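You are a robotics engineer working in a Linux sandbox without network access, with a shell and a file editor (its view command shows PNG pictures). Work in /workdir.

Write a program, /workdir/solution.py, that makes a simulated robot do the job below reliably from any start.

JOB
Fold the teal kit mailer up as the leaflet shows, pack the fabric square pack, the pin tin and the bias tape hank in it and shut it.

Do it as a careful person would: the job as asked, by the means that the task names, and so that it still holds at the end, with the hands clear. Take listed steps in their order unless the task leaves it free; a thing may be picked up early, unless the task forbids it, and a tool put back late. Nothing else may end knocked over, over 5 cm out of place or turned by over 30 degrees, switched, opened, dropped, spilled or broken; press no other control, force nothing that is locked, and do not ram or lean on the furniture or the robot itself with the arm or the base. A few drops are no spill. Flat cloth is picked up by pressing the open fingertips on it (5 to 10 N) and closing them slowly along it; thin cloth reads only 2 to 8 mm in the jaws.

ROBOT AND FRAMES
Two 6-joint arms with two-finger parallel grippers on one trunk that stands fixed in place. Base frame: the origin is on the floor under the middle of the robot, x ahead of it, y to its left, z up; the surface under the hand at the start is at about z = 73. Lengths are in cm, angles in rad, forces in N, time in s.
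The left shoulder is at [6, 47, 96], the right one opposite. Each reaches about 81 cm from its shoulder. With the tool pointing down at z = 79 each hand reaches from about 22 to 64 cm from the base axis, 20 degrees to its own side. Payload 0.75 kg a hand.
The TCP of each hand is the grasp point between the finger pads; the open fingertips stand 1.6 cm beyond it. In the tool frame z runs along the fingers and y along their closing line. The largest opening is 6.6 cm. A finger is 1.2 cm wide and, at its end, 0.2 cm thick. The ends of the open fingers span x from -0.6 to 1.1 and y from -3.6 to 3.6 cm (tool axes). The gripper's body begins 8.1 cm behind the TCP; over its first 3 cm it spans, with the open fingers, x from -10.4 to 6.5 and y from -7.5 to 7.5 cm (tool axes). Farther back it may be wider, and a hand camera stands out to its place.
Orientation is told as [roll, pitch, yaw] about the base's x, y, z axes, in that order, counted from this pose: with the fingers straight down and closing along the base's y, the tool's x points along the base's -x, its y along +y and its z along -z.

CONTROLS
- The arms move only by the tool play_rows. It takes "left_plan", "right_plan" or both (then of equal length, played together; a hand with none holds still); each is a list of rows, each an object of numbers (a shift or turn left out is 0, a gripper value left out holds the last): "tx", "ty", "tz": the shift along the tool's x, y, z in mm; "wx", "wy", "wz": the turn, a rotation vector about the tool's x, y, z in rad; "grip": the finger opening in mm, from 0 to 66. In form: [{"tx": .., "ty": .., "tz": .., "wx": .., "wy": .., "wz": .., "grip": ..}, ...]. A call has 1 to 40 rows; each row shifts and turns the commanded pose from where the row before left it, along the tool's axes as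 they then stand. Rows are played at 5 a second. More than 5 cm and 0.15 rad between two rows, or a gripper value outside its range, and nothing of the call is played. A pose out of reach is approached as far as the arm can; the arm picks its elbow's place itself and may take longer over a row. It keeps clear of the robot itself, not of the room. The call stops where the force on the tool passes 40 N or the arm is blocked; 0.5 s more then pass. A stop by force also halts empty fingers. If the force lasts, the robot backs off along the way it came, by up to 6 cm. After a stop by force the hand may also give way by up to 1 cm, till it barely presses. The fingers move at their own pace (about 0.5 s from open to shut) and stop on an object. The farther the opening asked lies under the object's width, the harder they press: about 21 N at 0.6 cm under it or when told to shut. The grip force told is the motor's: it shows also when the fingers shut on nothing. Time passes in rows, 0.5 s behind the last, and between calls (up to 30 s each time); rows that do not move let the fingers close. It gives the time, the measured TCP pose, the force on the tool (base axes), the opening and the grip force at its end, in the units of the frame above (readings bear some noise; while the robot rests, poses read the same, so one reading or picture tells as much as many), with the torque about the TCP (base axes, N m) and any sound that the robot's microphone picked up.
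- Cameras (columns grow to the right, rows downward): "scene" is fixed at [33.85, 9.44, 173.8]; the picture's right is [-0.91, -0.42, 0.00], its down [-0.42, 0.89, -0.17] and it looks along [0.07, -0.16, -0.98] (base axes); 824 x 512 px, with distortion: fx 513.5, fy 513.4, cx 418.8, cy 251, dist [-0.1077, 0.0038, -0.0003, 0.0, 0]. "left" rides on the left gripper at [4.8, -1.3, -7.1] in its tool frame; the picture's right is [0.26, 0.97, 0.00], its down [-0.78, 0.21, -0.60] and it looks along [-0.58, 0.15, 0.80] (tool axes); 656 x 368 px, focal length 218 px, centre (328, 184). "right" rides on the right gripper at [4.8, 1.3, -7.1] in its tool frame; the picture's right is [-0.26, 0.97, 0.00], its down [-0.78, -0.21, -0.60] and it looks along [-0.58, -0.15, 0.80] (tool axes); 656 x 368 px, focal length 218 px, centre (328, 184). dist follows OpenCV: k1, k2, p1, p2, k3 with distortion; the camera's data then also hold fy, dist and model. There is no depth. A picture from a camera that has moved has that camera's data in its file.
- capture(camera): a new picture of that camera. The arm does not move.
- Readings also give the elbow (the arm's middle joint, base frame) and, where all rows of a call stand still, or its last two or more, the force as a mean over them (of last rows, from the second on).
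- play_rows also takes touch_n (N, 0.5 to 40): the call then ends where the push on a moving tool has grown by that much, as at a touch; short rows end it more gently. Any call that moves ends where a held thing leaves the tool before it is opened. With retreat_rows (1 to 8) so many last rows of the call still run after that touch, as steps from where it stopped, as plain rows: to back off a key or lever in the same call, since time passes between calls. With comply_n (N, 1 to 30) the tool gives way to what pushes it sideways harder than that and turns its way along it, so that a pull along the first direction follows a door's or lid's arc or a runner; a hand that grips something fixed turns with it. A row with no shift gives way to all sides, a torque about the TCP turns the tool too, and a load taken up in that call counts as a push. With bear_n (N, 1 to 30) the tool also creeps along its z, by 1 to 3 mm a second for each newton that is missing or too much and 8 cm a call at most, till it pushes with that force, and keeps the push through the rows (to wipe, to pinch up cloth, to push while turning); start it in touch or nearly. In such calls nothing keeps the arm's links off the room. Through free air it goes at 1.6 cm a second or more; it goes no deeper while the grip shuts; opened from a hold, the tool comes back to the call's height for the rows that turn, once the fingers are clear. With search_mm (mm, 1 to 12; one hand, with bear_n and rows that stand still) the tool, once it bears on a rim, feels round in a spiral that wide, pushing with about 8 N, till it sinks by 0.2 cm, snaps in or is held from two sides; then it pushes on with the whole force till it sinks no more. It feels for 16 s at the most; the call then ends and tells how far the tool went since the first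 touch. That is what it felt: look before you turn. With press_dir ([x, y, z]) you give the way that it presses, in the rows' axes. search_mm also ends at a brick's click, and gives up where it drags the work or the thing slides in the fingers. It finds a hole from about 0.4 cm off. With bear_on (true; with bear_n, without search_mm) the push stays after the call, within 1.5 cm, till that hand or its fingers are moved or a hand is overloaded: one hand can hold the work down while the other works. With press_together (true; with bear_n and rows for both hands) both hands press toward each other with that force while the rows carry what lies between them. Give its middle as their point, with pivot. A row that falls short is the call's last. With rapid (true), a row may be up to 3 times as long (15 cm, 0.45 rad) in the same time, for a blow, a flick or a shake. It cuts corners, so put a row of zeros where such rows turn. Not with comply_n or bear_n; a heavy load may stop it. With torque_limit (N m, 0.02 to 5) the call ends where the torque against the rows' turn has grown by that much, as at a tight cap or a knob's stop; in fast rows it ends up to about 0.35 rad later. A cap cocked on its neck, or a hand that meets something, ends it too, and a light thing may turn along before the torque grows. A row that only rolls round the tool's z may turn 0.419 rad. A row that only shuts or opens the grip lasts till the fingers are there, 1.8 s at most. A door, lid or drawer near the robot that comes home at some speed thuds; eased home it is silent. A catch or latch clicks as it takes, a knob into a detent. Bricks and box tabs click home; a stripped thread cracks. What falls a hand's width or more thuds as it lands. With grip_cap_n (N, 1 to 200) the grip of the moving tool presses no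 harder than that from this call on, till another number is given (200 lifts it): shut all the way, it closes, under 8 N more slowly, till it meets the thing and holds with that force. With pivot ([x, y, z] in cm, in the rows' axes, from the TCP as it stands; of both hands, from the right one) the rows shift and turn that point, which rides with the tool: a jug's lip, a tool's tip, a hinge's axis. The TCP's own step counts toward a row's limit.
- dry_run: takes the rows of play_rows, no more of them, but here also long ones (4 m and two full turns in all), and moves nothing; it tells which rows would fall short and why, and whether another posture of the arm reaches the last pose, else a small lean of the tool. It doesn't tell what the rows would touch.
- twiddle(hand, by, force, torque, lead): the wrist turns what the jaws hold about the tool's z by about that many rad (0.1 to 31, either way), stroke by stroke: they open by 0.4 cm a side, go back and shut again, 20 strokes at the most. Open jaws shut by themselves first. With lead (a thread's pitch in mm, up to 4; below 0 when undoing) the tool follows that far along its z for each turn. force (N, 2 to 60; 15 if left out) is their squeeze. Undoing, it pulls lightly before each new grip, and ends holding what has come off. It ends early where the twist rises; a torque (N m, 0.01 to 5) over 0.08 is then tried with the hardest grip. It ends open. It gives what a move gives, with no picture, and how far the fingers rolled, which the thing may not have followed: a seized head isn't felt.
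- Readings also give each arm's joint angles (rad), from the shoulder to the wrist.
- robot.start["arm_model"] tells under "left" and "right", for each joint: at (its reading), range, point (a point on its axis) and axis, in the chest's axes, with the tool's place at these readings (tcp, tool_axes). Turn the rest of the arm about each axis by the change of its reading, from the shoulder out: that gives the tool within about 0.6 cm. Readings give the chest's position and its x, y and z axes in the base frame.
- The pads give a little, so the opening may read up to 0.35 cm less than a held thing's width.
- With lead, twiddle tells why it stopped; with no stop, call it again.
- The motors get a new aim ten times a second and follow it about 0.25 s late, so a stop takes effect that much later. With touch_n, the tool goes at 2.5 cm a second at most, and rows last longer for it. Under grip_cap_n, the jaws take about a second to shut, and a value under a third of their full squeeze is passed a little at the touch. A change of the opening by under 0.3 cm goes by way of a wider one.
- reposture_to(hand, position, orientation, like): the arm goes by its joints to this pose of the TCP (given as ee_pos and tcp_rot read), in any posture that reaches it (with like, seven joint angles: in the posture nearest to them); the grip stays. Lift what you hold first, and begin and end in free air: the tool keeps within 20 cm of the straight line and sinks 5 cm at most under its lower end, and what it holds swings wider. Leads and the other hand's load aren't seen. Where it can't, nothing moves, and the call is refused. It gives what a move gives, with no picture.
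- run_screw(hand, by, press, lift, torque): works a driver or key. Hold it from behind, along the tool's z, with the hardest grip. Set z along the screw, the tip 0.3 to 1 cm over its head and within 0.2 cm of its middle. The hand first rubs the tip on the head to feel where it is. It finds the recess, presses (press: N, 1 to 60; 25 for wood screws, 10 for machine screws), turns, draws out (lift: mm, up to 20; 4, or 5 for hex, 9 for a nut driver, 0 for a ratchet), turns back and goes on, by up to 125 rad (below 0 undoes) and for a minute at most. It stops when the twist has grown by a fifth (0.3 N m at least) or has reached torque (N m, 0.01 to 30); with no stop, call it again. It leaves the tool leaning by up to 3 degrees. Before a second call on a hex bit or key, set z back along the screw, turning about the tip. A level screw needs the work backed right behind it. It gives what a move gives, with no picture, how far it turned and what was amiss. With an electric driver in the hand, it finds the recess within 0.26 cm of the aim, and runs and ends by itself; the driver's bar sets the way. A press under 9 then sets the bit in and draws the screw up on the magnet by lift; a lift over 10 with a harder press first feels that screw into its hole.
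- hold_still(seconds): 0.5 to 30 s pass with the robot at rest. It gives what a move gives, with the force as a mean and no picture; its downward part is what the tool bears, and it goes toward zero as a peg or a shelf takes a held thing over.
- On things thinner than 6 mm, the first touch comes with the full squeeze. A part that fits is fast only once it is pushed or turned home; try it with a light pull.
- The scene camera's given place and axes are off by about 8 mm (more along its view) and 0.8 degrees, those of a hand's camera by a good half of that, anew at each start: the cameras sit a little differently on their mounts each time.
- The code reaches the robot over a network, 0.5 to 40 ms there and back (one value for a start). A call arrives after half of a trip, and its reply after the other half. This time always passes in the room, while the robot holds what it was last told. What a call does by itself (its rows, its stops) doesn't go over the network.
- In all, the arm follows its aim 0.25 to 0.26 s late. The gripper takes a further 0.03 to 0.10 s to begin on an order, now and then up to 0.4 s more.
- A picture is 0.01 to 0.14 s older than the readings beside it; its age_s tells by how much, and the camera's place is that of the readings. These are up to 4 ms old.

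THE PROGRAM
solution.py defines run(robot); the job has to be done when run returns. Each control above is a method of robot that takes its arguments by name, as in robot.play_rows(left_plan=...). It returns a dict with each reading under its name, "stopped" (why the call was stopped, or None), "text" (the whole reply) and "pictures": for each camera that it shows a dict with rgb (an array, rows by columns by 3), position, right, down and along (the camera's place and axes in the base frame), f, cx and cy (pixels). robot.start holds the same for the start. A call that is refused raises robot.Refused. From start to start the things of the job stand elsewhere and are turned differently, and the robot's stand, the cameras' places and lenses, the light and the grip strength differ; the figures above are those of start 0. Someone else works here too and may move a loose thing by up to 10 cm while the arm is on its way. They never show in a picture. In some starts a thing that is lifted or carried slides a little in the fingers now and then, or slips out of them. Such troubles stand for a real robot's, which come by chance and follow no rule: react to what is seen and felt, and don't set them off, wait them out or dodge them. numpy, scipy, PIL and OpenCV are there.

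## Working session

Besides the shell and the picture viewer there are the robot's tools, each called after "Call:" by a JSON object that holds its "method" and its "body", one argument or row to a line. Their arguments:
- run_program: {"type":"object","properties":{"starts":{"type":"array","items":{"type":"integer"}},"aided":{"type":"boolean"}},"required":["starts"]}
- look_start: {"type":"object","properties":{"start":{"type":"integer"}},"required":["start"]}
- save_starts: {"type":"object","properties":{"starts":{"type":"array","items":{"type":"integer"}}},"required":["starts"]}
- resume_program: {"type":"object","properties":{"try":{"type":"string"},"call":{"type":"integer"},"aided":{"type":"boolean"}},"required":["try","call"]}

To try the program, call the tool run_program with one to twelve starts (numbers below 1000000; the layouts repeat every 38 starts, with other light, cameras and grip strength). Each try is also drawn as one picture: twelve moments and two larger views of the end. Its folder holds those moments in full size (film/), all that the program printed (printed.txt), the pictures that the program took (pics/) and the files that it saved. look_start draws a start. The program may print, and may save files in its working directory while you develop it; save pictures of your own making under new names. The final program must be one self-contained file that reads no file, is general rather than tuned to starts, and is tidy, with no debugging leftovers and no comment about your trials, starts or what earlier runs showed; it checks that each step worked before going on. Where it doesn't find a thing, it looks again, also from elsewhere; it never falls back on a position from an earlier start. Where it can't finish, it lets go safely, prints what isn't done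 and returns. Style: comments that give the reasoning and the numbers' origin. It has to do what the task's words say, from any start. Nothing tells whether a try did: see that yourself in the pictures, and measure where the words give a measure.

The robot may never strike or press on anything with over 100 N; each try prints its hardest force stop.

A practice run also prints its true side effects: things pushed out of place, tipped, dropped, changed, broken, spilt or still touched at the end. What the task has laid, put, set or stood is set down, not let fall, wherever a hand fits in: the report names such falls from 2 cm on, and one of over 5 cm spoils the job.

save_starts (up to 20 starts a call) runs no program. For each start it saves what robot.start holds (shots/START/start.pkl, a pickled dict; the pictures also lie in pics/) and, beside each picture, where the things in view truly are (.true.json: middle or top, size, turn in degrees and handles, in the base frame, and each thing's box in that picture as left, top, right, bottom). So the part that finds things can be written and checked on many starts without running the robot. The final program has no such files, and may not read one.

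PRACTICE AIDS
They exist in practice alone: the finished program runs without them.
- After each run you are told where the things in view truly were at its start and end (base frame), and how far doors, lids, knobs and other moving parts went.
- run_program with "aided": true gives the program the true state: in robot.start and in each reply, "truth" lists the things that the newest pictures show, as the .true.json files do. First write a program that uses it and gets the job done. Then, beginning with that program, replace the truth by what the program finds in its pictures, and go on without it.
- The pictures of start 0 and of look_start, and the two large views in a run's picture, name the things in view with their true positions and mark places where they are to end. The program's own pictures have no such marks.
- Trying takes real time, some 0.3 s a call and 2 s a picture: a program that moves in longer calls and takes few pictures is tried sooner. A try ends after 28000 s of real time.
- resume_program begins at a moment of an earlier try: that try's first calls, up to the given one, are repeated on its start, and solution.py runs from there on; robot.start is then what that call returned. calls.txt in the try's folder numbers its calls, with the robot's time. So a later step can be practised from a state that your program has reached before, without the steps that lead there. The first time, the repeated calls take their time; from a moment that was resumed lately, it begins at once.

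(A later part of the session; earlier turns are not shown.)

```bash
cd /workdir; cat src/a_geom.py src/b_model.py src/d_arms.py src/e_plan.py
```

```text
import re
from dataclasses import dataclass, field, replace
from functools import partial

import cv2
import numpy as np
from scipy.ndimage import map_coordinates
from scipy.spatial.distance import cdist
from scipy.spatial.transform import Rotation

# ---------------------------------------------------------------- geometry

X, Y, Z = np.eye(3)
SIDES = {'left': 1, 'right': -1}
OTHER = {'left': 'right', 'right': 'left'}


def vec(*numbers):
    return np.array(numbers, float)


def unit(v):
    return v / np.linalg.norm(v)


def sind(degrees):
    return np.sin(np.radians(degrees))


def cosd(degrees):
    return np.cos(np.radians(degrees))


def spin(rotvec):
    """Rotation matrix of a rotation vector (rad)."""
    return cv2.Rodrigues(np.array(rotvec, float))[0]


def turn(axis, degrees):
    return spin(np.radians(degrees) * axis)


def rotvec_of(matrix):
    return Rotation.from_matrix(matrix).as_rotvec()


def attitude(yaw=0, du=0, dv=0):
    """Tool axes: fingers down and closing along the second axis, turned by yaw,
    then leaned so that the hand's body moves du and dv degrees along the first two axes."""
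    return spin(np.radians([-dv, du, 0])) @ turn(Z, yaw) @ np.diag([-1., 1., -1.])


# ---------------------------------------------------------------- arm kinematics

# Link sizes as robot.start['arm_model'] gives them (cm). The model's third joint is a dummy.
UPPER_ARM, FOREARM, HAND = vec(5.955, 0, 30), 30., 20.
# The usable ranges. Near the straight elbow (0.196) and wrist (0) small moves need wild joint turns,
# and the shoulder keeps 0.05 in reserve for pressing.
JOINT_LOW = vec(-3., -1.8, .55, -3., .2, -3.)
JOINT_HIGH = vec(3., 1.17, 3.05, 3., 2.15, 3.)
JOINT_RESERVE, LONGEST_SPAN = .08, 59.3
LINK_TO_TOOL = np.array([[0, 0, 1.], [0, 1, 0], [-1, 0, 0]])


def shoulder(side):
    return vec(6, 47 * SIDES[side], 96)


def read_joints(side, reading):
    """The six joint angles, signed so that both arms share one model."""
    q = np.array(reading[side + '_joint angles'])[[0, 1, 3, 4, 5, 6]]
    return q * [-1, 1, 1, -1, 1, -1] if side == 'left' else q


def forward(side, q):
    """TCP, tool axes, and a point on and the direction of each joint's axis."""
    base = spin(q[0] * Z)
    upper = base @ spin(q[1] * Y)
    fore = upper @ spin((q[2] - np.pi / 2) * Y)
    rolled = fore @ spin(q[3] * X)
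    hand = rolled @ spin(q[4] * Y)
    top = shoulder(side)
    elbow = top + upper @ UPPER_ARM
    wrist = elbow + FOREARM * fore[:, 0]
    points = np.array([top, top, elbow, wrist, wrist, wrist])
    axes = np.array([Z, base[:, 1], base[:, 1], fore[:, 0], rolled[:, 1], hand[:, 0]])
    return wrist + HAND * hand[:, 0], hand @ spin(q[5] * X) @ LINK_TO_TOOL, points, axes


def inverse(side, tcp, axes, near=None):
    """Joint angles for a tool pose; of the wrist's two solutions the one closer to near."""
    wrist = tcp - HAND * axes[:, 2] - shoulder(side)
    upper = np.linalg.norm(UPPER_ARM)
    span = min(np.linalg.norm(wrist), upper + FOREARM - 1e-3)
    azimuth = np.arctan2(wrist[1], wrist[0])
    slope = np.arctan2(wrist[2], np.hypot(*wrist[:2]))
    upper_slope = slope + np.arccos((upper ** 2 + span ** 2 - FOREARM ** 2) / (2 * upper * span))
    fore_slope = slope - np.arccos((FOREARM ** 2 + span ** 2 - upper ** 2) / (2 * FOREARM * span))
    fore = spin(azimuth * Z) @ spin(-fore_slope * Y)
    along = fore.T @ axes[:, 2]
    pitch, roll = np.arccos(np.clip(along[0], -1, 1)), np.arctan2(along[1], -along[2])
    across = (fore @ spin(roll * X) @ spin(pitch * Y)).T @ axes[:, 1]
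    lift = np.arctan2(UPPER_ARM[2], UPPER_ARM[0]) - upper_slope
    q = vec(azimuth, lift, np.pi / 2 - fore_slope - lift, roll, pitch, np.arctan2(across[2], across[1]))
    if near is None:
        return q
    flipped = q * [1, 1, 1, 1, -1, 1] + [0, 0, 0, np.pi, 0, np.pi]
    return min((near + (k - near + np.pi) % (2 * np.pi) - np.pi for k in (q, flipped)),
               key=lambda k: np.abs(k - near).sum())


def joint_margin(side, tcp, axes):
    """How far (rad) the tightest joint is from its limit at this pose; below 0 is out of reach."""
    q = inverse(side, tcp, axes)
    return min((q - JOINT_LOW).min(), (JOINT_HIGH - q).min())


# ---------------------------------------------------------------- the mailer's shape

# Mailer frame: origin on the table under the middle of the base, u toward the lid, v to the left.
# The outlines (cm) were measured on the flat blank. The creases lie in the card's middle plane.
TABLE_Z, CARD = 73., .3


class Panel:
    def __init__(self, name, parent, hinge, outward, outline):
        self.name, self.parent = name, parent
        self.hinge, self.outward = vec(*hinge, CARD / 2), vec(*outward, 0)
        self.axis = np.cross(self.outward, Z)  # a positive angle folds the panel up
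        corners = np.array([(u, v, CARD / 2) for u, v in outline])
        if np.cross(corners[1] - corners[0], corners[2] - corners[1])[2] < 0:
            corners = corners[::-1]
        self.corners = corners
        self.edges = np.roll(corners, -1, 0) - corners
        self.normals = np.array([unit(np.cross(edge, Z)) for edge in self.edges])

    def on_crease(self, *points):
        return self.parent and all(abs((p - self.hinge) @ self.outward) < .01 for p in points)


def make_panels():
    def both(half):
        return half + [(u, -v) for u, v in reversed(half)]

    panels = [Panel('base', None, (0, 0), (1, 0), both([(-5.65, 9.3), (5.65, 9.3)])),
              Panel('front', 'base', (-5.65, 0), (-1, 0), both([(-11.85, 9), (-5.65, 9)])),
              Panel('back', 'base', (5.65, 0), (1, 0), both([(5.65, 9), (12, 9)])),
              Panel('lid', 'back', (12, 0), (1, 0), both([(12, 8.2), (23.05, 8.2)])),
              Panel('tuck', 'lid', (23.05, 0), (1, 0),
                    both([(23.05, 7.75), (26.55, 7.75), (27.65, 7.45), (28.45, 6.65), (28.75, 5.55)]))]
    for side, s in SIDES.items():
        for name, parent, crease, outline in (
                ('front ear', 'front', 9, [(-11.65, 9), (-11.52, 11.65), (-10.17, 14.13),
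                                           (-6.35, 14.13), (-6, 13.8), (-6, 9)]),
                ('back ear', 'back', 9, [(11.75, 9), (11.6, 11.7), (10.2, 14.13),
                                         (6.35, 14.13), (6, 13.8), (6, 9)]),
                ('outer', 'base', 9.3, [(-5.77, 9.3), (-5.77, 15.65), (5.77, 15.65), (5.77, 9.3)]),
                ('top', side + ' outer', 15.65, [(-5.35, 15.65), (-5.33, 16.4), (5.33, 16.4), (5.35, 15.65)]),
                ('inner', side + ' top', 16.4, [(-5.33, 16.4), (-5.02, 22.37), (5.02, 22.37), (5.33, 16.4)]),
                ('wing', 'lid', 8.2, [(12.25, 8.2), (12.7, 9.6), (13.4, 10.7), (14.4, 11.7), (15.6, 12.65),
                                      (17, 13.57), (20.5, 13.57), (22.38, 8.2)])):
            panels.append(Panel(f'{side} {name}', parent, (0, s * crease), (0, s), [(u, s * v) for u, v in outline]))
    return panels


PANELS = make_panels()
INDEX = {panel.name: i for i, panel in enumerate(PANELS)}


def lineage(i):
    """The panel's number and those of all panels between it and the base."""
    return [i] + lineage(INDEX[PANELS[i].parent]) if i else []


CARRIED_BY = np.array([[j in lineage(i) for j in range(len(PANELS))] for i in range(len(PANELS))])


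def edge_samples(step=.4):
    """Points on all cut edges and creases: panel, place, outward normal, and whether it is a cut."""
    samples = []
    for i, panel in enumerate(PANELS):
        children = [p for p in PANELS if p.parent == panel.name]
        for start, edge, normal in zip(panel.corners, panel.edges, panel.normals):
            if any(child.on_crease(start, start + edge) for child in children):
                continue
            count = max(1, int(np.linalg.norm(edge) / step))
            for point in start + np.outer((np.arange(count) + .5) / count, edge):
                in_notch = point[0] < -11 and abs(point[1]) < 1.3
                on_tab = abs(point[1]) > 22.3 and 1.8 < abs(point[0]) < 4.1
                if panel.on_crease(start, start + edge):
                    samples += [(i, point, normal, False), (i, point, -normal, False)]
                elif not in_notch and not on_tab:
                    samples.append((i, point, normal, True))
    return [np.array(column) for column in zip(*samples)]


def place_panels(origin, axes, angles):
    """Rotation and shift that take each panel from the flat blank to its place."""
    rotations, shifts = [axes], [origin]
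    for panel, angle in zip(PANELS[1:], angles[1:]):
        parent = INDEX[panel.parent]
        rotation = rotations[parent] @ turn(panel.axis, angle)
        rotations.append(rotation)
        shifts.append(shifts[parent] + (rotations[parent] - rotation) @ panel.hinge)
    return np.array(rotations), np.array(shifts)


def cast_rays(placed, eye, points, grow=0.):
    """For each panel and point: where the ray from the eye meets the panel (1 = at the point), or inf."""
    hits = []
    for panel, rotation, shift in zip(PANELS, *placed):
        start, ways = (eye - shift) @ rotation, (points - eye) @ rotation
        t = (CARD / 2 - start[2]) / (ways[:, 2] + 1e-12)
        beyond = (start + t[:, None] * ways) @ panel.normals.T - (panel.corners * panel.normals).sum(1)
        hits.append(np.where((t > 0) & (beyond.max(1) < grow), t, np.inf))
    return np.array(hits)


# ---------------------------------------------------------------- moving

TIP = vec(.4, 0, 1.48)  # the middle between the fingertips' ends, as the hand cameras and touches show it
OPEN, SHUT = 6.6, 0.

# The soft joints, fitted to readings of free moves: how far each sags (rad) under a unit of the
# arm's own weight, its friction's dead band (rad), and how far it gives (rad per N cm).
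SAG = vec(0, 8.4, 5.7, 28.6, 15.9, 25.7) / 1000
DEAD_BAND, DEAD_BAND_PER_SAG = vec(4.5, 0, 8.1, 3, 3.2, 7) / 1000, vec(0, .66, .15, 0, 0, 0)
GIVE = vec(5.5, 4.6, 4.6, 18, 15, 40) / 1e5


class Unfinished(Exception):
    """A step has failed for good."""


@dataclass
class Way:
    """A waypoint in the mailer's frame for the tool point `at`. Axes and grip (cm) left out stay as they are."""
    point: tuple
    axes: np.ndarray = None
    grip: float = None
    at: tuple = tuple(TIP)
    push: tuple = (0, 0, 0)                    # the force (N) that the point is to exert there
    folds: dict = field(default_factory=dict)  # crease angles that will have changed by then
    touching: tuple = ()                       # panels that may lie against the working finger
    slack: float = 30.                         # by how many degrees the planner may readily turn the hand
    loose: bool = False                        # whether it may also shift the point

    def __post_init__(self):
        self.point, self.at, self.push = vec(*self.point), vec(*self.at), vec(*self.push)

    def but(self, **changes):
        return replace(self, **changes)


class Arm:
    """Turns true tool poses into rows, making up for reading errors, sag and friction."""

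    def __init__(self, side, reading, tracker):
        self.side, self.tracker = side, tracker
        self.read = self.goal = read_joints(side, reading)  # where the joints are, and are meant to be
        self.lag, self.push, self.grip = np.zeros(6), np.zeros(3), OPEN
        self.aim = self.goal - self.sag(self.goal)          # what the controller is believed to be told

    def pose(self, joints=None):
        """True TCP and tool axes at these readings (by default the ones meant)."""
        return forward(self.side, (self.goal if joints is None else joints) + self.tracker.offsets(self.side))[:2]

    def sag(self, joints):
        _, tool, points, axes = forward(self.side, joints)
        levers = (np.outer([1.81, 1.81, 0, 0, 0, 0], points[2] - points[1])
                  + np.outer([1.28, 1.28, 1.28, 0, 0, 0], points[3] - points[2]) + tool @ vec(-1.5, 0, 10))
        return SAG * (axes * np.cross(levers, -Z)).sum(1) / 30

    def expand(self, ways, frame, step):
        """Even steps through the waypoints: TCP, axes, grip and push, in the base frame."""
        origin, basis = frame
        (tcp, axes), push, grip, steps = self.pose(), self.push, self.grip, []
        for way in ways:
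            start, end = tcp + axes @ way.at, origin + basis @ way.point
            twist = np.zeros(3) if way.axes is None else rotvec_of(axes.T @ basis @ way.axes)
            grip = grip if way.grip is None else way.grip
            count = int(np.ceil(max(.5, np.linalg.norm(end - start) / step - .05, np.linalg.norm(twist) / .115,
                                    np.linalg.norm(basis @ way.push - push) / 4)))
            for share in np.arange(1, count + 1) / count:
                now = axes @ spin(share * twist)
                steps.append((start + share * (end - start) - now @ way.at, now, grip,
                              push + share * (basis @ way.push - push)))
            tcp, axes, _, push = steps[-1]
        return steps

    def row(self, tcp, axes, grip, push):
        offsets = self.tracker.offsets(self.side)
        goal = inverse(self.side, tcp, axes, self.goal + offsets) - offsets
        sag = self.sag(goal)
        band = DEAD_BAND + DEAD_BAND_PER_SAG * np.abs(sag)
        # A joint trails by its dead band. At a reversal the command crosses that band six times as fast as
        # the joint is to move, so it neither dwells there nor jumps back and forth.
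        _, _, points, joint_axes = forward(self.side, goal)
        levers = GIVE[:, None] * np.cross(joint_axes, tcp + axes @ TIP - points)
        lag = np.clip(self.lag - 6 * (goal - self.goal + levers @ (push - self.push)), -band, band)
        give = levers @ push
        aim = goal - sag - lag + give
        (old, old_axes), (new, new_axes) = forward(self.side, self.aim)[:2], forward(self.side, aim)[:2]
        shift, twist = old_axes.T @ (new - old) * 10, rotvec_of(old_axes.T @ new_axes)
        excess = max(np.linalg.norm(shift) / 49, np.linalg.norm(twist) / .148)
        if excess > 1:  # over the limits of a row: the next one makes up for the rest
            shift, twist = shift / excess, twist / excess
            aim = inverse(self.side, old + old_axes @ shift / 10, old_axes @ spin(twist), aim)
        self.goal, self.aim, self.lag, self.push, self.grip = goal, aim, lag, push, grip
        return dict(zip(('tx', 'ty', 'tz', 'wx', 'wy', 'wz', 'grip'), map(float, (*shift, *twist, grip * 10))))

    def relax(self):
        """Mean to be just where the arm is, pushing nowhere, with every joint in the middle of its dead band."""
        self.goal, self.lag, self.push = self.read, np.zeros(6), np.zeros(3)

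    def error(self, at=TIP):
        """Where the tool point is, less where it is meant to be."""
        (tcp, axes), (goal, goal_axes) = self.pose(self.read), self.pose()
        return tcp + axes @ at - goal - goal_axes @ at


# ---------------------------------------------------------------- keeping clear

def hand_spheres(side, grip):
    """The hand as spheres in its tool frame: x, y, z, radius, the room that each is to keep, and its finger.
    The sizes are those of the gripper's outline in the pictures."""
    spheres = []
    for sign in (1, -1):
        for depth in (.5, 1.5, 2.6, 4, 5.6, 7.5):
            radius, half_width = .1 + .2 * min(depth, 6.5), .5 + .34 * min(depth, 6.5)
            spheres += [(TIP[0] + k * (half_width - radius), sign * (grip / 2 + radius), TIP[2] - depth,
                         radius, .3, sign) for k in (-1, 0, 1)]
    spheres += [(x, y, -8.9, 1.8, 1.2, 0) for x in (-1.2, 1.6) for y in (-6, -3, 0, 3, 6)]  # the fingers' rail
    spheres += [(4.7, -1.3 * SIDES[side], -8.2, 2, 1, 0),                                     # the camera
                (-8.5, 0, -11.8, 3.3, 1, 0), (-4.5, 0, -12.3, 1.9, 1, 0)]                    # the empty mount
    spheres += [(0, 0, z, 3.4, 1, 0) for z in (-13, -17, -21)]                               # the wrist
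    return np.array(spheres)


def arm_spheres(side, tcp, axes, grip):
    """The hand's and the forearm's spheres in the base frame, and the joint angles."""
    joints = inverse(side, tcp, axes)
    elbow, wrist = forward(side, joints)[2][2:4]
    hand = hand_spheres(side, grip)
    hand[:, :3] = tcp + hand[:, :3] @ axes.T
    return np.vstack([hand, [(*(wrist + k * (elbow - wrist)), 3.5, 1, 0) for k in (.2, .4, .6)]]), joints


class Block:
    """An upright box that the hands and the mailer keep clear of."""

    def __init__(self, middle, half, yaw=0.):
        self.middle, self.half, self.axes = vec(*middle), vec(*half), turn(Z, yaw)

    def distance(self, points):
        beyond = np.abs((points - self.middle) @ self.axes) - self.half
        return np.linalg.norm(np.maximum(beyond, 0), axis=-1) + np.minimum(beyond.max(-1), 0)


PLATE = Block((0, 0, 81), (18, 60, 2))  # the board that carries the arms
RIM_NORMALS = np.array([np.resize(p.normals, (10, 3)) for p in PANELS])
RIM_OFFSETS = np.array([np.resize((p.corners * p.normals).sum(1), 10) for p in PANELS])


def panel_distances(placed, points):
    """From each panel to each point."""
    flat = (points - placed[1][:, None]) @ placed[0]
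    beyond = (RIM_NORMALS @ flat.transpose(0, 2, 1) - RIM_OFFSETS[..., None]).max(1)
    return np.hypot(np.maximum(beyond, 0), flat[..., 2] - CARD / 2) - CARD / 2


class Planner:
    """Turns the hand at each waypoint, and shifts the loose ones, till it is clear of everything and in reach."""

    def __init__(self, side, frame, angles, blocks, other=None):
        self.side, self.frame, self.angles, self.blocks, self.other = side, frame, angles, blocks, other

    def misfit(self, way, placed, change):
        """By how much each sphere (cm) and each joint (0.1 rad) lacks room."""
        origin, basis = self.frame
        axes = basis @ spin(change[:3]) @ way.axes
        tcp = origin + basis @ (way.point + 10 * change[3:]) - axes @ way.at
        spheres, joints = arm_spheres(self.side, tcp, axes, way.grip)
        centres, (radius, room, finger) = spheres[:, :3], spheres[:, 3:].T
        distances = np.min([panel_distances(state, centres) for state in placed], 0)
        working = (finger != 0) & (finger * way.at[1] >= 0)
        distances[np.ix_([INDEX[name] for name in way.touching], working)] = np.inf
        nearest = np.min([distances.min(0), centres[:, 2] - TABLE_Z, *(b.distance(centres) for b in self.blocks)], 0)
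        if self.other is not None:
            apart = cdist(centres, self.other[:, :3]) - self.other[:, 3] - 1
            nearest = np.minimum(nearest, apart.min(1))
        lack = (radius + room - nearest) * (way.loose or np.linalg.norm(centres - tcp - axes @ way.at, axis=1) > 1)
        stretch = np.linalg.norm(tcp - HAND * axes[:, 2] - shoulder(self.side)) - LONGEST_SPAN
        limits = 10 * (JOINT_RESERVE - np.minimum(joints - JOINT_LOW, JOINT_HIGH - joints))
        return np.maximum(np.r_[lack, limits, stretch], 0)

    def refine(self, ways, sweep=(), rounds=12):
        """Damped Gauss-Newton over all waypoints. Returns the new ones and the lack that remains.
        sweep lists more states of the creases that all of them must be clear of."""
        swept = [place_panels(*self.frame, with_folds(self.angles, folds)) for folds in sweep]
        placed = [[place_panels(*self.frame, with_folds(self.angles, way.folds))] + swept for way in ways]
        count = len(ways)
        # Two penalties keep the change small and even: on itself and on its steps from one waypoint to the next.
        firmness = np.ravel([[30 / way.slack] * 3 + [1 if way.loose else 1e3] * 3 for way in ways])
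        steps = np.kron(np.diff(np.eye(count), axis=0), np.diag([3.] * 3 + [1.] * 3))
        prior = np.diag(firmness ** 2) + steps.T @ steps

        def misfits(changes):
            return np.array([self.misfit(*k) for k in zip(ways, placed, changes.reshape(-1, 6))])

        changes, damping = np.zeros(6 * count), 3.
        lack = misfits(changes)
        for _ in range(rounds):
            normal, gradient = prior.copy(), prior @ changes
            for i in np.flatnonzero(lack.any(1)):
                part = slice(6 * i, 6 * i + (6 if ways[i].loose else 3))
                slopes = np.array([self.misfit(ways[i], placed[i], changes[6 * i:6 * i + 6] + nudge) - lack[i]
                                   for nudge in .003 * np.eye(6)[:part.stop - part.start]]) / .003
                normal[part, part] += slopes @ slopes.T
                gradient[part] += slopes @ lack[i]
            for _ in range(4):
                tried = changes - np.linalg.solve(normal + damping * np.eye(len(normal)), gradient)
                tried_lack = misfits(tried)
                gain = (lack ** 2).sum() + changes @ prior @ changes - (tried_lack ** 2).sum() - tried @ prior @ tried
                damping *= .5 if gain > 0 else 5
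                if gain > 0:
                    changes, lack = tried, tried_lack
                    break
            if gain < .003:
                break
        return [way.but(point=way.point + 10 * change[3:], axes=spin(change[:3]) @ way.axes)
                for way, change in zip(ways, changes.reshape(-1, 6))], lack


def with_folds(angles, folds):
    angles = angles.copy()
    for name, angle in folds.items():
        angles[INDEX[name]] = angle
    return angles
```

```bash
cd /workdir; cat src/f_rig.py src/c_vision.py; ls an; cat exp/e28.py
```

```text
class Rig:
    """Both arms and the cameras. Waypoints are in the mailer's frame as last seen."""

    def __init__(self, robot):
        self.robot, self.reply, self.tracker = robot, robot.start, Tracker()
        self.arms = {side: Arm(side, robot.start, self.tracker) for side in SIDES}
        self.blocks, self.lack = [PLATE], None

    chunk = 40

    def take(self, reply):
        self.reply = reply
        for side, arm in self.arms.items():
            arm.read = read_joints(side, reply)
        return reply

    def play(self, paths, step=3., free=False, frame=None, **options):
        """Move the hands along their waypoints together. Returns whether they got through.
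        free says that they end in free air, where any miss is an error of the believed aim."""
        frame = frame or self.tracker.frame()
        steps = {side: self.arms[side].expand(ways, frame, step) for side, ways in paths.items()}
        done, count = 0, max(map(len, steps.values()))
        while done < count:
            plans = {side + '_plan': [self.arms[side].row(*todo[min(k, len(todo) - 1)])
                                      for k in range(done, min(count, done + 40))] for side, todo in steps.items()}
            reply = self.take(self.robot.play_rows(**plans, **options))
            short = [side for side in paths if f'{side} hand out of reach' in reply['text']]
            for side in SIDES if reply['stopped'] else short:  # the controller starts anew from where the arm is
                self.arms[side].aim = self.arms[side].read
            if reply['stopped'] and 'left the tool' in reply['stopped']:
                # A panel that slides between the fingers sets this off. Go on, and let a holding hand press again.
                done += max(1, int(re.search(r'stopped in row (\d+)', reply['text'] + 'stopped in row 1')[1]) - 1)
                count = max(count, done + 1)
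                steps = {**{side: [(*arm.pose(), arm.grip, arm.push)] for side, arm in self.arms.items()}, **steps}
            elif reply['stopped'] or short:
                for side in SIDES if reply['stopped'] else short:
                    self.arms[side].relax()
                return False
            else:
                done += 40
        if free:
            for arm in (self.arms[side] for side in paths):
                far = np.linalg.norm(arm.error()) > .6
                arm.aim = arm.aim + (1 if far else .6) * (arm.read - arm.goal)
        return True

    def move(self, side, *ways, **options):
        return self.play({side: ways}, **options)

    def swing(self, side, way, frame=None):
        """Waypoints straight to way that turn the wrist's joints evenly, clear of their limits and of a flip."""
        arm, (origin, basis) = self.arms[side], frame or self.tracker.frame()
        tcp, axes = arm.pose()
        start, goal_axes = basis.T @ (tcp + axes @ way.at - origin), basis @ way.axes
        first = inverse(side, tcp, axes)
        last = inverse(side, origin + basis @ way.point - goal_axes @ way.at, goal_axes)
        count = int(np.ceil(max(.1, np.abs(last - first)[3:].max()) / .45))
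        return [Way(start + share * (way.point - start), basis.T @ forward(side, first + share * (last - first))[1],
                    way.grip, way.at) for share in np.arange(1, count + 1) / count]

    def travel(self, side, way, *after, frame=None):
        return self.move(side, *self.swing(side, way, frame), *after, frame=frame, free=True)

    def joints(self, side, way):
        origin, basis = self.tracker.frame()
        return inverse(side, origin + basis @ (way.point - way.axes @ way.at), basis @ way.axes)

    def spheres(self, side, ways=None):
        """The room that an arm takes up now, or all along these waypoints."""
        if ways is None:
            return arm_spheres(side, *self.arms[side].pose(), self.arms[side].grip)[0]
        origin, basis = self.tracker.frame()
        return np.vstack([arm_spheres(side, origin + basis @ (way.point - way.axes @ way.at), basis @ way.axes,
                                      way.grip)[0] for way in ways])

    def plan(self, side, ways, other=None, sweep=()):
        """These waypoints, made clear of the room, the mailer and the spheres of the other arm."""
        planner = Planner(side, self.tracker.frame(), self.tracker.angles(), self.blocks, other)
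        ways, self.lack = planner.refine(ways, sweep)
        return ways

    def reach(self, side, way, *after, make_room=True):
        """Go to a waypoint through free air: up and back, over the walls, and down along the fingers."""
        if make_room and not self.arms[OTHER[side]].push.any():
            self.park(OTHER[side])
        arm, (start, axes) = self.arms[side], self.where(side, way.at, meant=True)
        first, last, basis = inverse(side, *arm.pose()), self.joints(side, way), self.tracker.frame()[1]
        length = np.linalg.norm(way.point - start) + 6 * np.abs(last - first)[3:].max()
        corners = [start, start + min(length / 4, 6) * unit(Z - axes[:, 2]),
                   way.point + min(length / 4, 6) * unit(Z - way.axes[:, 2]), way.point]
        ways = []
        for share in np.linspace(0, 1, 4 + int(length / 3))[1:]:
            # Turning the wrist's joints evenly keeps them clear of their limits and of a flip.
            turned = np.clip((share - .12) / .76, 0, 1)
            ways.append(Way([np.interp(share, (0, .2, .8, 1), k) for k in zip(*corners)],
                            basis.T @ forward(side, first + turned * (last - first))[1],
                            arm.grip if share < .3 else way.grip, way.at, loose=True))
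        ends = [ways[0].but(point=start, axes=axes, loose=False, slack=.1), way.but(slack=.1)]
        ways = self.plan(side, [ends[0], *ways[:-1], ends[1]], self.spheres(OTHER[side]))
        return self.move(side, *ways[1:], *after, free=True)

    def park(self, side):
        """Out of the other arm's way and of the scene camera's view of the mailer."""
        (origin, basis), place = self.tracker.frame(), vec(30, 40 * SIDES[side], 96)
        if np.linalg.norm(self.arms[side].pose()[0] - place) > 4:
            self.reach(side, Way(basis.T @ (place - origin), basis.T @ attitude(), OPEN), make_room=False)

    def where(self, side, at=TIP, meant=False):
        """A tool point and the tool's axes in the mailer's frame."""
        arm, (origin, basis) = self.arms[side], self.tracker.frame()
        tcp, axes = arm.pose(arm.goal if meant else arm.read)
        return basis.T @ (tcp + axes @ at - origin), basis.T @ axes

    def width(self, side):
        return self.reply[side + '_grip_width']

    def view(self, camera):
        return View(camera, {**self.reply, **self.robot.capture(camera=camera)})

    def look(self, camera):
        return self.tracker.update(self.view(camera))


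# ---------------------------------------------------------------- seeing

class View:
    """One picture with its camera's data, white-balanced on the table."""

    def __init__(self, name, reply):
        self.name, self.data = name, reply['pictures'][name]
        self.eye = np.array(self.data['position'], float)
        axes = np.stack([self.data[k] for k in ('right', 'down', 'along')], 1)
        self.axes = Rotation.from_matrix(axes).as_matrix()
        self.joints = read_joints(name, reply) if name in SIDES else None
        rgb = self.data['rgb'].astype(np.float32)
        # The table is the largest thing that is bright in all three colours. It is cream, not grey.
        dimmest = rgb.min(2)
        table = (dimmest >= np.percentile(dimmest, 80)) & (dimmest <= np.percentile(dimmest, 95))
        self.rgb = rgb / np.maximum(np.median(rgb[table], 0), 60) * np.float32([1, .97, .88])
        red, green = cv2.GaussianBlur(self.rgb, (0, 0), .6).transpose(2, 0, 1)[:2]
        self.teal = (green - red) / (green + red + .15)  # about 0.3 on the card, under 0.05 elsewhere
        self.red = red

    def pixels(self, pose, points):
        """Pixel coordinates and depth of points, seen from the pose (axes, eye)."""
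        local = (points - pose[1]) @ pose[0]
        depth = local[..., 2]
        x, y = (local[..., k] / np.maximum(depth, .5) for k in (0, 1))
        data = self.data
        if 'dist' in data:
            k1, k2, p1, p2, k3 = data['dist']
            r2 = np.minimum(x * x + y * y, 1.5)
            radial = 1 + k1 * r2 + k2 * r2 ** 2 + k3 * r2 ** 3
            x, y = (x * radial + 2 * p1 * x * y + p2 * (r2 + 2 * x * x),
                    y * radial + 2 * p2 * x * y + p1 * (r2 + 2 * y * y))
        return np.stack([data['cx'] + data['f'] * x, data['cy'] + data.get('fy', data['f']) * y], -1) - .5, depth

    def sample(self, image, pixels, outside=0.):
        return map_coordinates(image, [pixels[..., 1], pixels[..., 0]], order=1, cval=outside)

    def votes(self):
        """1 on card, -1 on anything else that is bright, 0 on the dark robot, which may hide either."""
        return np.where(self.teal > .15, 1, np.where(self.red > .45, -1, 0)).astype(np.float32)

    def find_edges(self, pixels, normals, reach):
        """Along each normal, the offset (px) of the sharpest step from teal to something lighter."""
        steps = np.arange(-np.ceil(reach.max()) - 2, np.ceil(reach.max()) + 2.1, .5)
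        lines = pixels[:, None] + steps[None, :, None] * normals[:, None]
        teal, red = self.sample(self.teal, lines, np.nan), self.sample(self.red, lines, np.nan)
        lighter = (red[:, 8:] > red[:, :-8] + .05) & (red[:, 8:] > .36)  # the fingers are darker than 0.36
        drop = np.where(lighter & (teal[:, :-8] > .15), teal[:, :-8] - teal[:, 8:], 0)
        drop *= np.clip(1.2 - .5 * (steps[4:-4] / reach[:, None]) ** 2, 0, 1) * (np.abs(steps[4:-4]) <= reach[:, None])
        best, rows = drop.argmax(1), np.arange(len(pixels))
        # Blur mixes colours linearly, so the edge lies where green minus red is at half height.
        window = self.sample(self.rgb[..., 1] - self.rgb[..., 0], lines[rows[:, None], best[:, None] + np.arange(9)])
        share = np.clip((window - window[:, -1:]) / np.maximum(window[:, :1] - window[:, -1:], 1e-3), 0, 1)
        return steps[best] + .5 * (share.sum(1) - .5), drop[rows, best] > .13


class Tracker:
    """Kalman filter over all that the pictures of the mailer tell.

    The motors' readings are off by a constant angle in each joint, which puts the fingertips
    up to 1 cm from where they are read, and the cameras sit askew. The blank's outline is known,
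    so each picture of it corrects these errors along with its own pose and crease angles.
    Lengths are in cm and angles in degrees.
    """
    JOINTS = {'right': slice(0, 6), 'left': slice(6, 12)}
    MOUNT = {'right': slice(12, 18), 'left': slice(18, 24), 'scene': slice(24, 30)}
    JITTER = slice(30, 36)  # what one picture's camera pose has beyond the model
    POSE = slice(36, 42)    # x, y, z, roll, pitch, yaw of the mailer
    CREASES = 42            # then one angle for each panel

    def __init__(self):
        hand_mount, scene_mount = [.3] * 3 + [.3] * 3, [.8] * 3 + [1.2] * 3
        spread = [1.6] * 12 + hand_mount * 2 + scene_mount + [0] * 6 + [0, 0, .01, .02, .02, 0] + [.1] * len(PANELS)
        self.cov = np.diag(np.square(spread)) + 1e-8 * np.eye(len(spread))
        self.state = np.zeros(len(spread))
        self.state[self.POSE] = 33, -15, TABLE_Z, 0, 0, 0
        self.samples = edge_samples()

    def offsets(self, side):
        return np.radians(self.state[self.JOINTS[side]])

    def frame(self, state=None):
        pose = (self.state if state is None else state)[self.POSE]
        return pose[:3].copy(), turn(Z, pose[5]) @ turn(Y, pose[4]) @ turn(X, pose[3])

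    def pose(self):
        return self.state[self.POSE][[0, 1, 5]]

    def angle(self, name):
        return self.state[self.CREASES + INDEX[name]]

    def angles(self):
        return self.state[self.CREASES:].copy()

    def doubt(self, name):
        return np.sqrt(self.cov.diagonal()[self.CREASES + INDEX[name]])

    def placed(self, state=None):
        state = self.state if state is None else state
        return place_panels(*self.frame(state), state[self.CREASES:])

    def reset(self, i, value, spread):
        self.state[i] = value
        self.cov[i, :] = self.cov[:, i] = 0
        self.cov[i, i] = spread ** 2

    def expect(self, name, angle, spread):
        self.reset(self.CREASES + INDEX[name], angle, spread)

    def loosen(self, shift, yaw):
        """The mailer may have slid."""
        for i, spread in zip((0, 1, 5), (shift, shift, yaw)):
            self.cov[self.POSE.start + i, self.POSE.start + i] += spread ** 2

    def camera(self, view, state=None):
        """The camera's true axes and place, and the axes of the joints that carry it."""
        state = self.state if state is None else state
        axes, eye, joints = view.axes, view.eye, None
        if view.name in SIDES:
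            tcp, tool = forward(view.name, view.joints)[:2]
            true_tcp, true_tool, *joints = forward(view.name, view.joints + np.radians(state[self.JOINTS[view.name]]))
            axes, eye = true_tool @ tool.T @ axes, true_tcp + true_tool @ tool.T @ (eye - tcp)
        error = state[self.MOUNT[view.name]] + state[self.JITTER]
        return axes @ spin(np.radians(error[:3])), eye + axes @ error[3:], joints

    def visible_edges(self, view, state):
        """The samples at which the picture should show teal ending: panel, flat point, flat way outward."""
        axes, eye, _ = self.camera(view, state)
        placed = self.placed(state)
        owner, flat, normal, cut = self.samples
        rotation, shift = placed[0][owner], placed[1][owner]
        sight = flat - np.einsum('nji,nj->ni', rotation, eye - shift)
        distance = np.linalg.norm(sight, axis=1)
        sight /= distance[:, None]
        along = np.cross(Z, normal)
        across = np.cross(along, sight)
        across /= np.linalg.norm(across, axis=1)[:, None] + 1e-9
        across *= np.where((across * normal).sum(1) < 0, -1, 1)[:, None]
        # Only the card's faces are teal, its cut edges are brown. A crease is rounded.
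        flat = flat + CARD / 2 * np.where(cut[:, None], -np.sign(sight[:, 2:]) * Z, across)
        points = np.einsum('nij,nj->ni', rotation, flat) + shift
        outward = np.einsum('nij,nj->ni', rotation, across)
        hits = cast_rays(placed, eye, points, .15)
        hits[owner, np.arange(len(owner))] = np.inf
        hidden = hits.min(0) < 1 - .5 / distance
        pixel = distance / view.data['f']
        clear = np.isinf(cast_rays(placed, eye, points + outward * (.2 + 2 * pixel)[:, None], .1).min(0))
        brown = cut & (-(sight * normal).sum(1) * CARD > 2.2 * pixel)
        broad = ~cut | (np.abs(sight[:, 2]) > .12)
        pixels, depth = view.pixels((axes, eye), points)
        inside = (depth > 3) & (pixels > 4).all(1) & (pixels < np.array(view.teal.shape[::-1]) - 5).all(1)
        keep = inside & ~hidden & (clear | brown) & broad & (np.abs((sight * along).sum(1)) < .95)
        return owner[keep], flat[keep], across[keep], along[keep]

    def predict(self, view, state, owner, flat, across, along):
        """Pixels and picture normals of edge samples, and how the state moves them along those normals."""
        axes, eye, joints = self.camera(view, state)
        rotations, shifts = self.placed(state)
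        points, across, along = (np.einsum('nij,nj->ni', rotations[owner], k) for k in (flat, across, along))
        points = points + shifts[owner]
        pixels = view.pixels((axes, eye), points)[0]
        slope = np.stack([view.pixels((axes, eye), points + .01 * k)[0] - pixels for k in (X, Y, Z)], 2) / .01
        normals = np.einsum('nij,nj->ni', slope, along)[:, ::-1] * [1, -1]
        normals /= np.linalg.norm(normals, axis=1)[:, None]
        normals *= np.sign(np.einsum('ni,nij,nj->n', normals, slope, across))[:, None]
        pull = np.einsum('ni,nij->nj', normals, slope)
        moment = np.cross(points, pull)

        def swing(pivots, directions):
            return np.radians(moment @ directions.T - pull @ np.cross(directions, pivots).T)

        jacobian = np.zeros((len(points), len(state)))
        jacobian[:, self.MOUNT[view.name]] = jacobian[:, self.JITTER] = -np.hstack([swing(eye, axes.T), pull @ axes])
        if joints:
            jacobian[:, self.JOINTS[view.name]] = -swing(*joints)
        jacobian[:, self.POSE] = np.hstack([pull, swing(shifts[0], rotations[0].T)])
        pivots = np.einsum('nij,nj->ni', rotations, [p.hinge for p in PANELS]) + shifts
        directions = np.einsum('nij,nj->ni', rotations, [p.axis for p in PANELS])
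        jacobian[:, self.CREASES:] = swing(pivots, directions) * CARRIED_BY[owner]
        return pixels, normals, jacobian

    def update(self, view):
        """Fit the state to the picture's edges. Returns how many fit, and their share of those found."""
        for i, spread in zip(range(self.JITTER.start, self.JITTER.stop), [.12] * 3 + [.04] * 3):
            self.reset(i, 0, spread)
        state, cov, information = self.state.copy(), self.cov, np.linalg.inv(self.cov)
        fitting = found = np.zeros(0, bool)
        for widest in (40, 25, 15, 9, 5, 3, 3):
            edges = self.visible_edges(view, state)
            if len(edges[0]) < 20:
                return 0, 0.
            pixels, normals, jacobian = self.predict(view, state, *edges)
            reach = np.minimum(3 + 2.5 * np.sqrt((jacobian @ self.cov * jacobian).sum(1)), widest)
            offset, found = view.find_edges(pixels, normals, reach)
            target = pixels + offset[:, None] * normals
            for _ in range(3):
                pixels, normals, jacobian = self.predict(view, state, *edges)
                miss = ((target - pixels) * normals).sum(1)
                # Neighbouring samples share their errors, so each counts as a third of a measurement.
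                noise = np.hypot(reach / 5, .03 * np.linalg.norm(jacobian[:, self.POSE][:, :3], axis=1))
                weight = found / (1 + (miss / noise) ** 2) / (3 * noise ** 2)
                cov = np.linalg.inv(information + jacobian.T @ (weight[:, None] * jacobian))
                state = state + cov @ (jacobian.T @ (weight * miss) + information @ (self.state - state))
            fitting = found & (np.abs(miss) < 1.5 * noise)
        share = fitting.sum() / max(found.sum(), 1)
        if fitting.sum() >= 20 and share > .6:
            self.state, self.cov = state, cov
            self.state[self.JITTER] = 0
        return fitting.sum(), share

    def touch(self, side, joints, at, height):
        """A tool point is known to rest at this height over the table."""
        tcp, tool, points, axes = forward(side, joints + self.offsets(side))
        point, jacobian = tcp + tool @ at, np.zeros(len(self.state))
        jacobian[self.JOINTS[side]] = np.radians(np.cross(axes, point - points)[:, 2])
        miss, variance = TABLE_Z + height - point[2], jacobian @ self.cov @ jacobian + .06 ** 2
        if abs(miss) < .5:  # farther off, it is not there that the finger has stopped
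            gain = self.cov @ jacobian / variance
            self.state, self.cov = self.state + gain * miss, self.cov - np.outer(gain, gain) * variance

    def outlines(self, state):
        return [panel.corners @ rotation.T + shift for panel, rotation, shift in zip(PANELS, *self.placed(state))]

    def search_pose(self, view, yaws):
        """Find the mailer anywhere on the table by its silhouette in a picture from above."""
        cell, low, size = .5, vec(-10, -85), (260, 260)
        axes, eye, _ = self.camera(view)
        grid = np.dstack([low + cell * np.indices(size).transpose(1, 2, 0), np.full(size, TABLE_Z)])
        votes = view.sample(view.votes(), view.pixels((axes, eye), grid)[0])
        best = (-np.inf,)
        for yaw in yaws:
            state = self.state.copy()
            state[self.POSE.start + 5] = yaw
            shadows = [(eye + (c - eye) * (eye[2] - TABLE_Z) / (eye[2] - c[:, 2:]))[:, :2] for c in self.outlines(state)]
            corner, far = np.vstack(shadows).min(0), np.vstack(shadows).max(0)
            shape = np.zeros(((far - corner) / cell + 2).astype(int), np.float32)
            for shadow in shadows:
                cv2.fillConvexPoly(shape, ((shadow - corner)[:, ::-1] / cell * 16).astype(np.int32), 1, shift=4)
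            scores = cv2.matchTemplate(votes, shape, cv2.TM_CCORR)
            place = low + cell * np.array(np.unravel_index(scores.argmax(), scores.shape))
            best = max(best, (scores.max(), scores.max() / shape.sum(), *(self.pose()[:2] + place - corner), yaw))
        for i, value, spread in zip((0, 1, 5), best[2:], (2., 2., 4.)):
            self.reset(self.POSE.start + i, value, spread)
        return best[1]

    def agreement(self, view, state=None):
        """Pixels of card less pixels of table within the silhouette that the state gives."""
        state = self.state if state is None else state
        pose = self.camera(view, state)[:2]
        shape = np.zeros(view.teal.shape, np.uint8)
        for corners in self.outlines(state):
            pixels, depth = view.pixels(pose, corners)
            if depth.min() > 1:
                cv2.fillConvexPoly(shape, (pixels * 16).astype(np.int32), 1, shift=4)
        return view.votes()[shape > 0]


cal.pkl
cal.py
carve.py
fr.py
fr2.py
fr3.py
half.json
kin.py
lay.py
lib.py
occ.npy
q.py
stiff.py
stiff2.py
t1.py
tips.py
tips2.py
top.py
tw.py
twin.py
vis.py
def experiment(rig):
    R, L = 'right', 'left'; rig.strict = False
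    w = Way(rig.where(R, meant=True)[0], rig.where(R, meant=True)[1], SHUT)
    rig.move(R, w.but(push=-14 * Z), grip_cap_n=20)
    let_go(rig, L, 4, 8); rig.tracker.expect('front', 80, 2); rig.tracker.expect('right outer', 90, 1); rig.tracker.expect('right top', 58, 1); rig.tracker.expect('right inner', 122, 1)
    rig.look(L); hold_wall(rig, L); rig.look(L)
    g = wall_grip(L); rig.move(L, g.but(point=g.point + .4 * X)); rig.look(R)
    for f in (22, 30, 36): rig.move(R, w.but(push=-f * Z), w.but(push=-f * Z))
    rig.look(R); rig.move(R, Way(rig.where(R)[0]), grip_cap_n=200)
    p = rig.where(R, meant=True)[0]
    for g in (2, 3.5): rig.move(R, *[Way(p, grip=g)] * 2)
```

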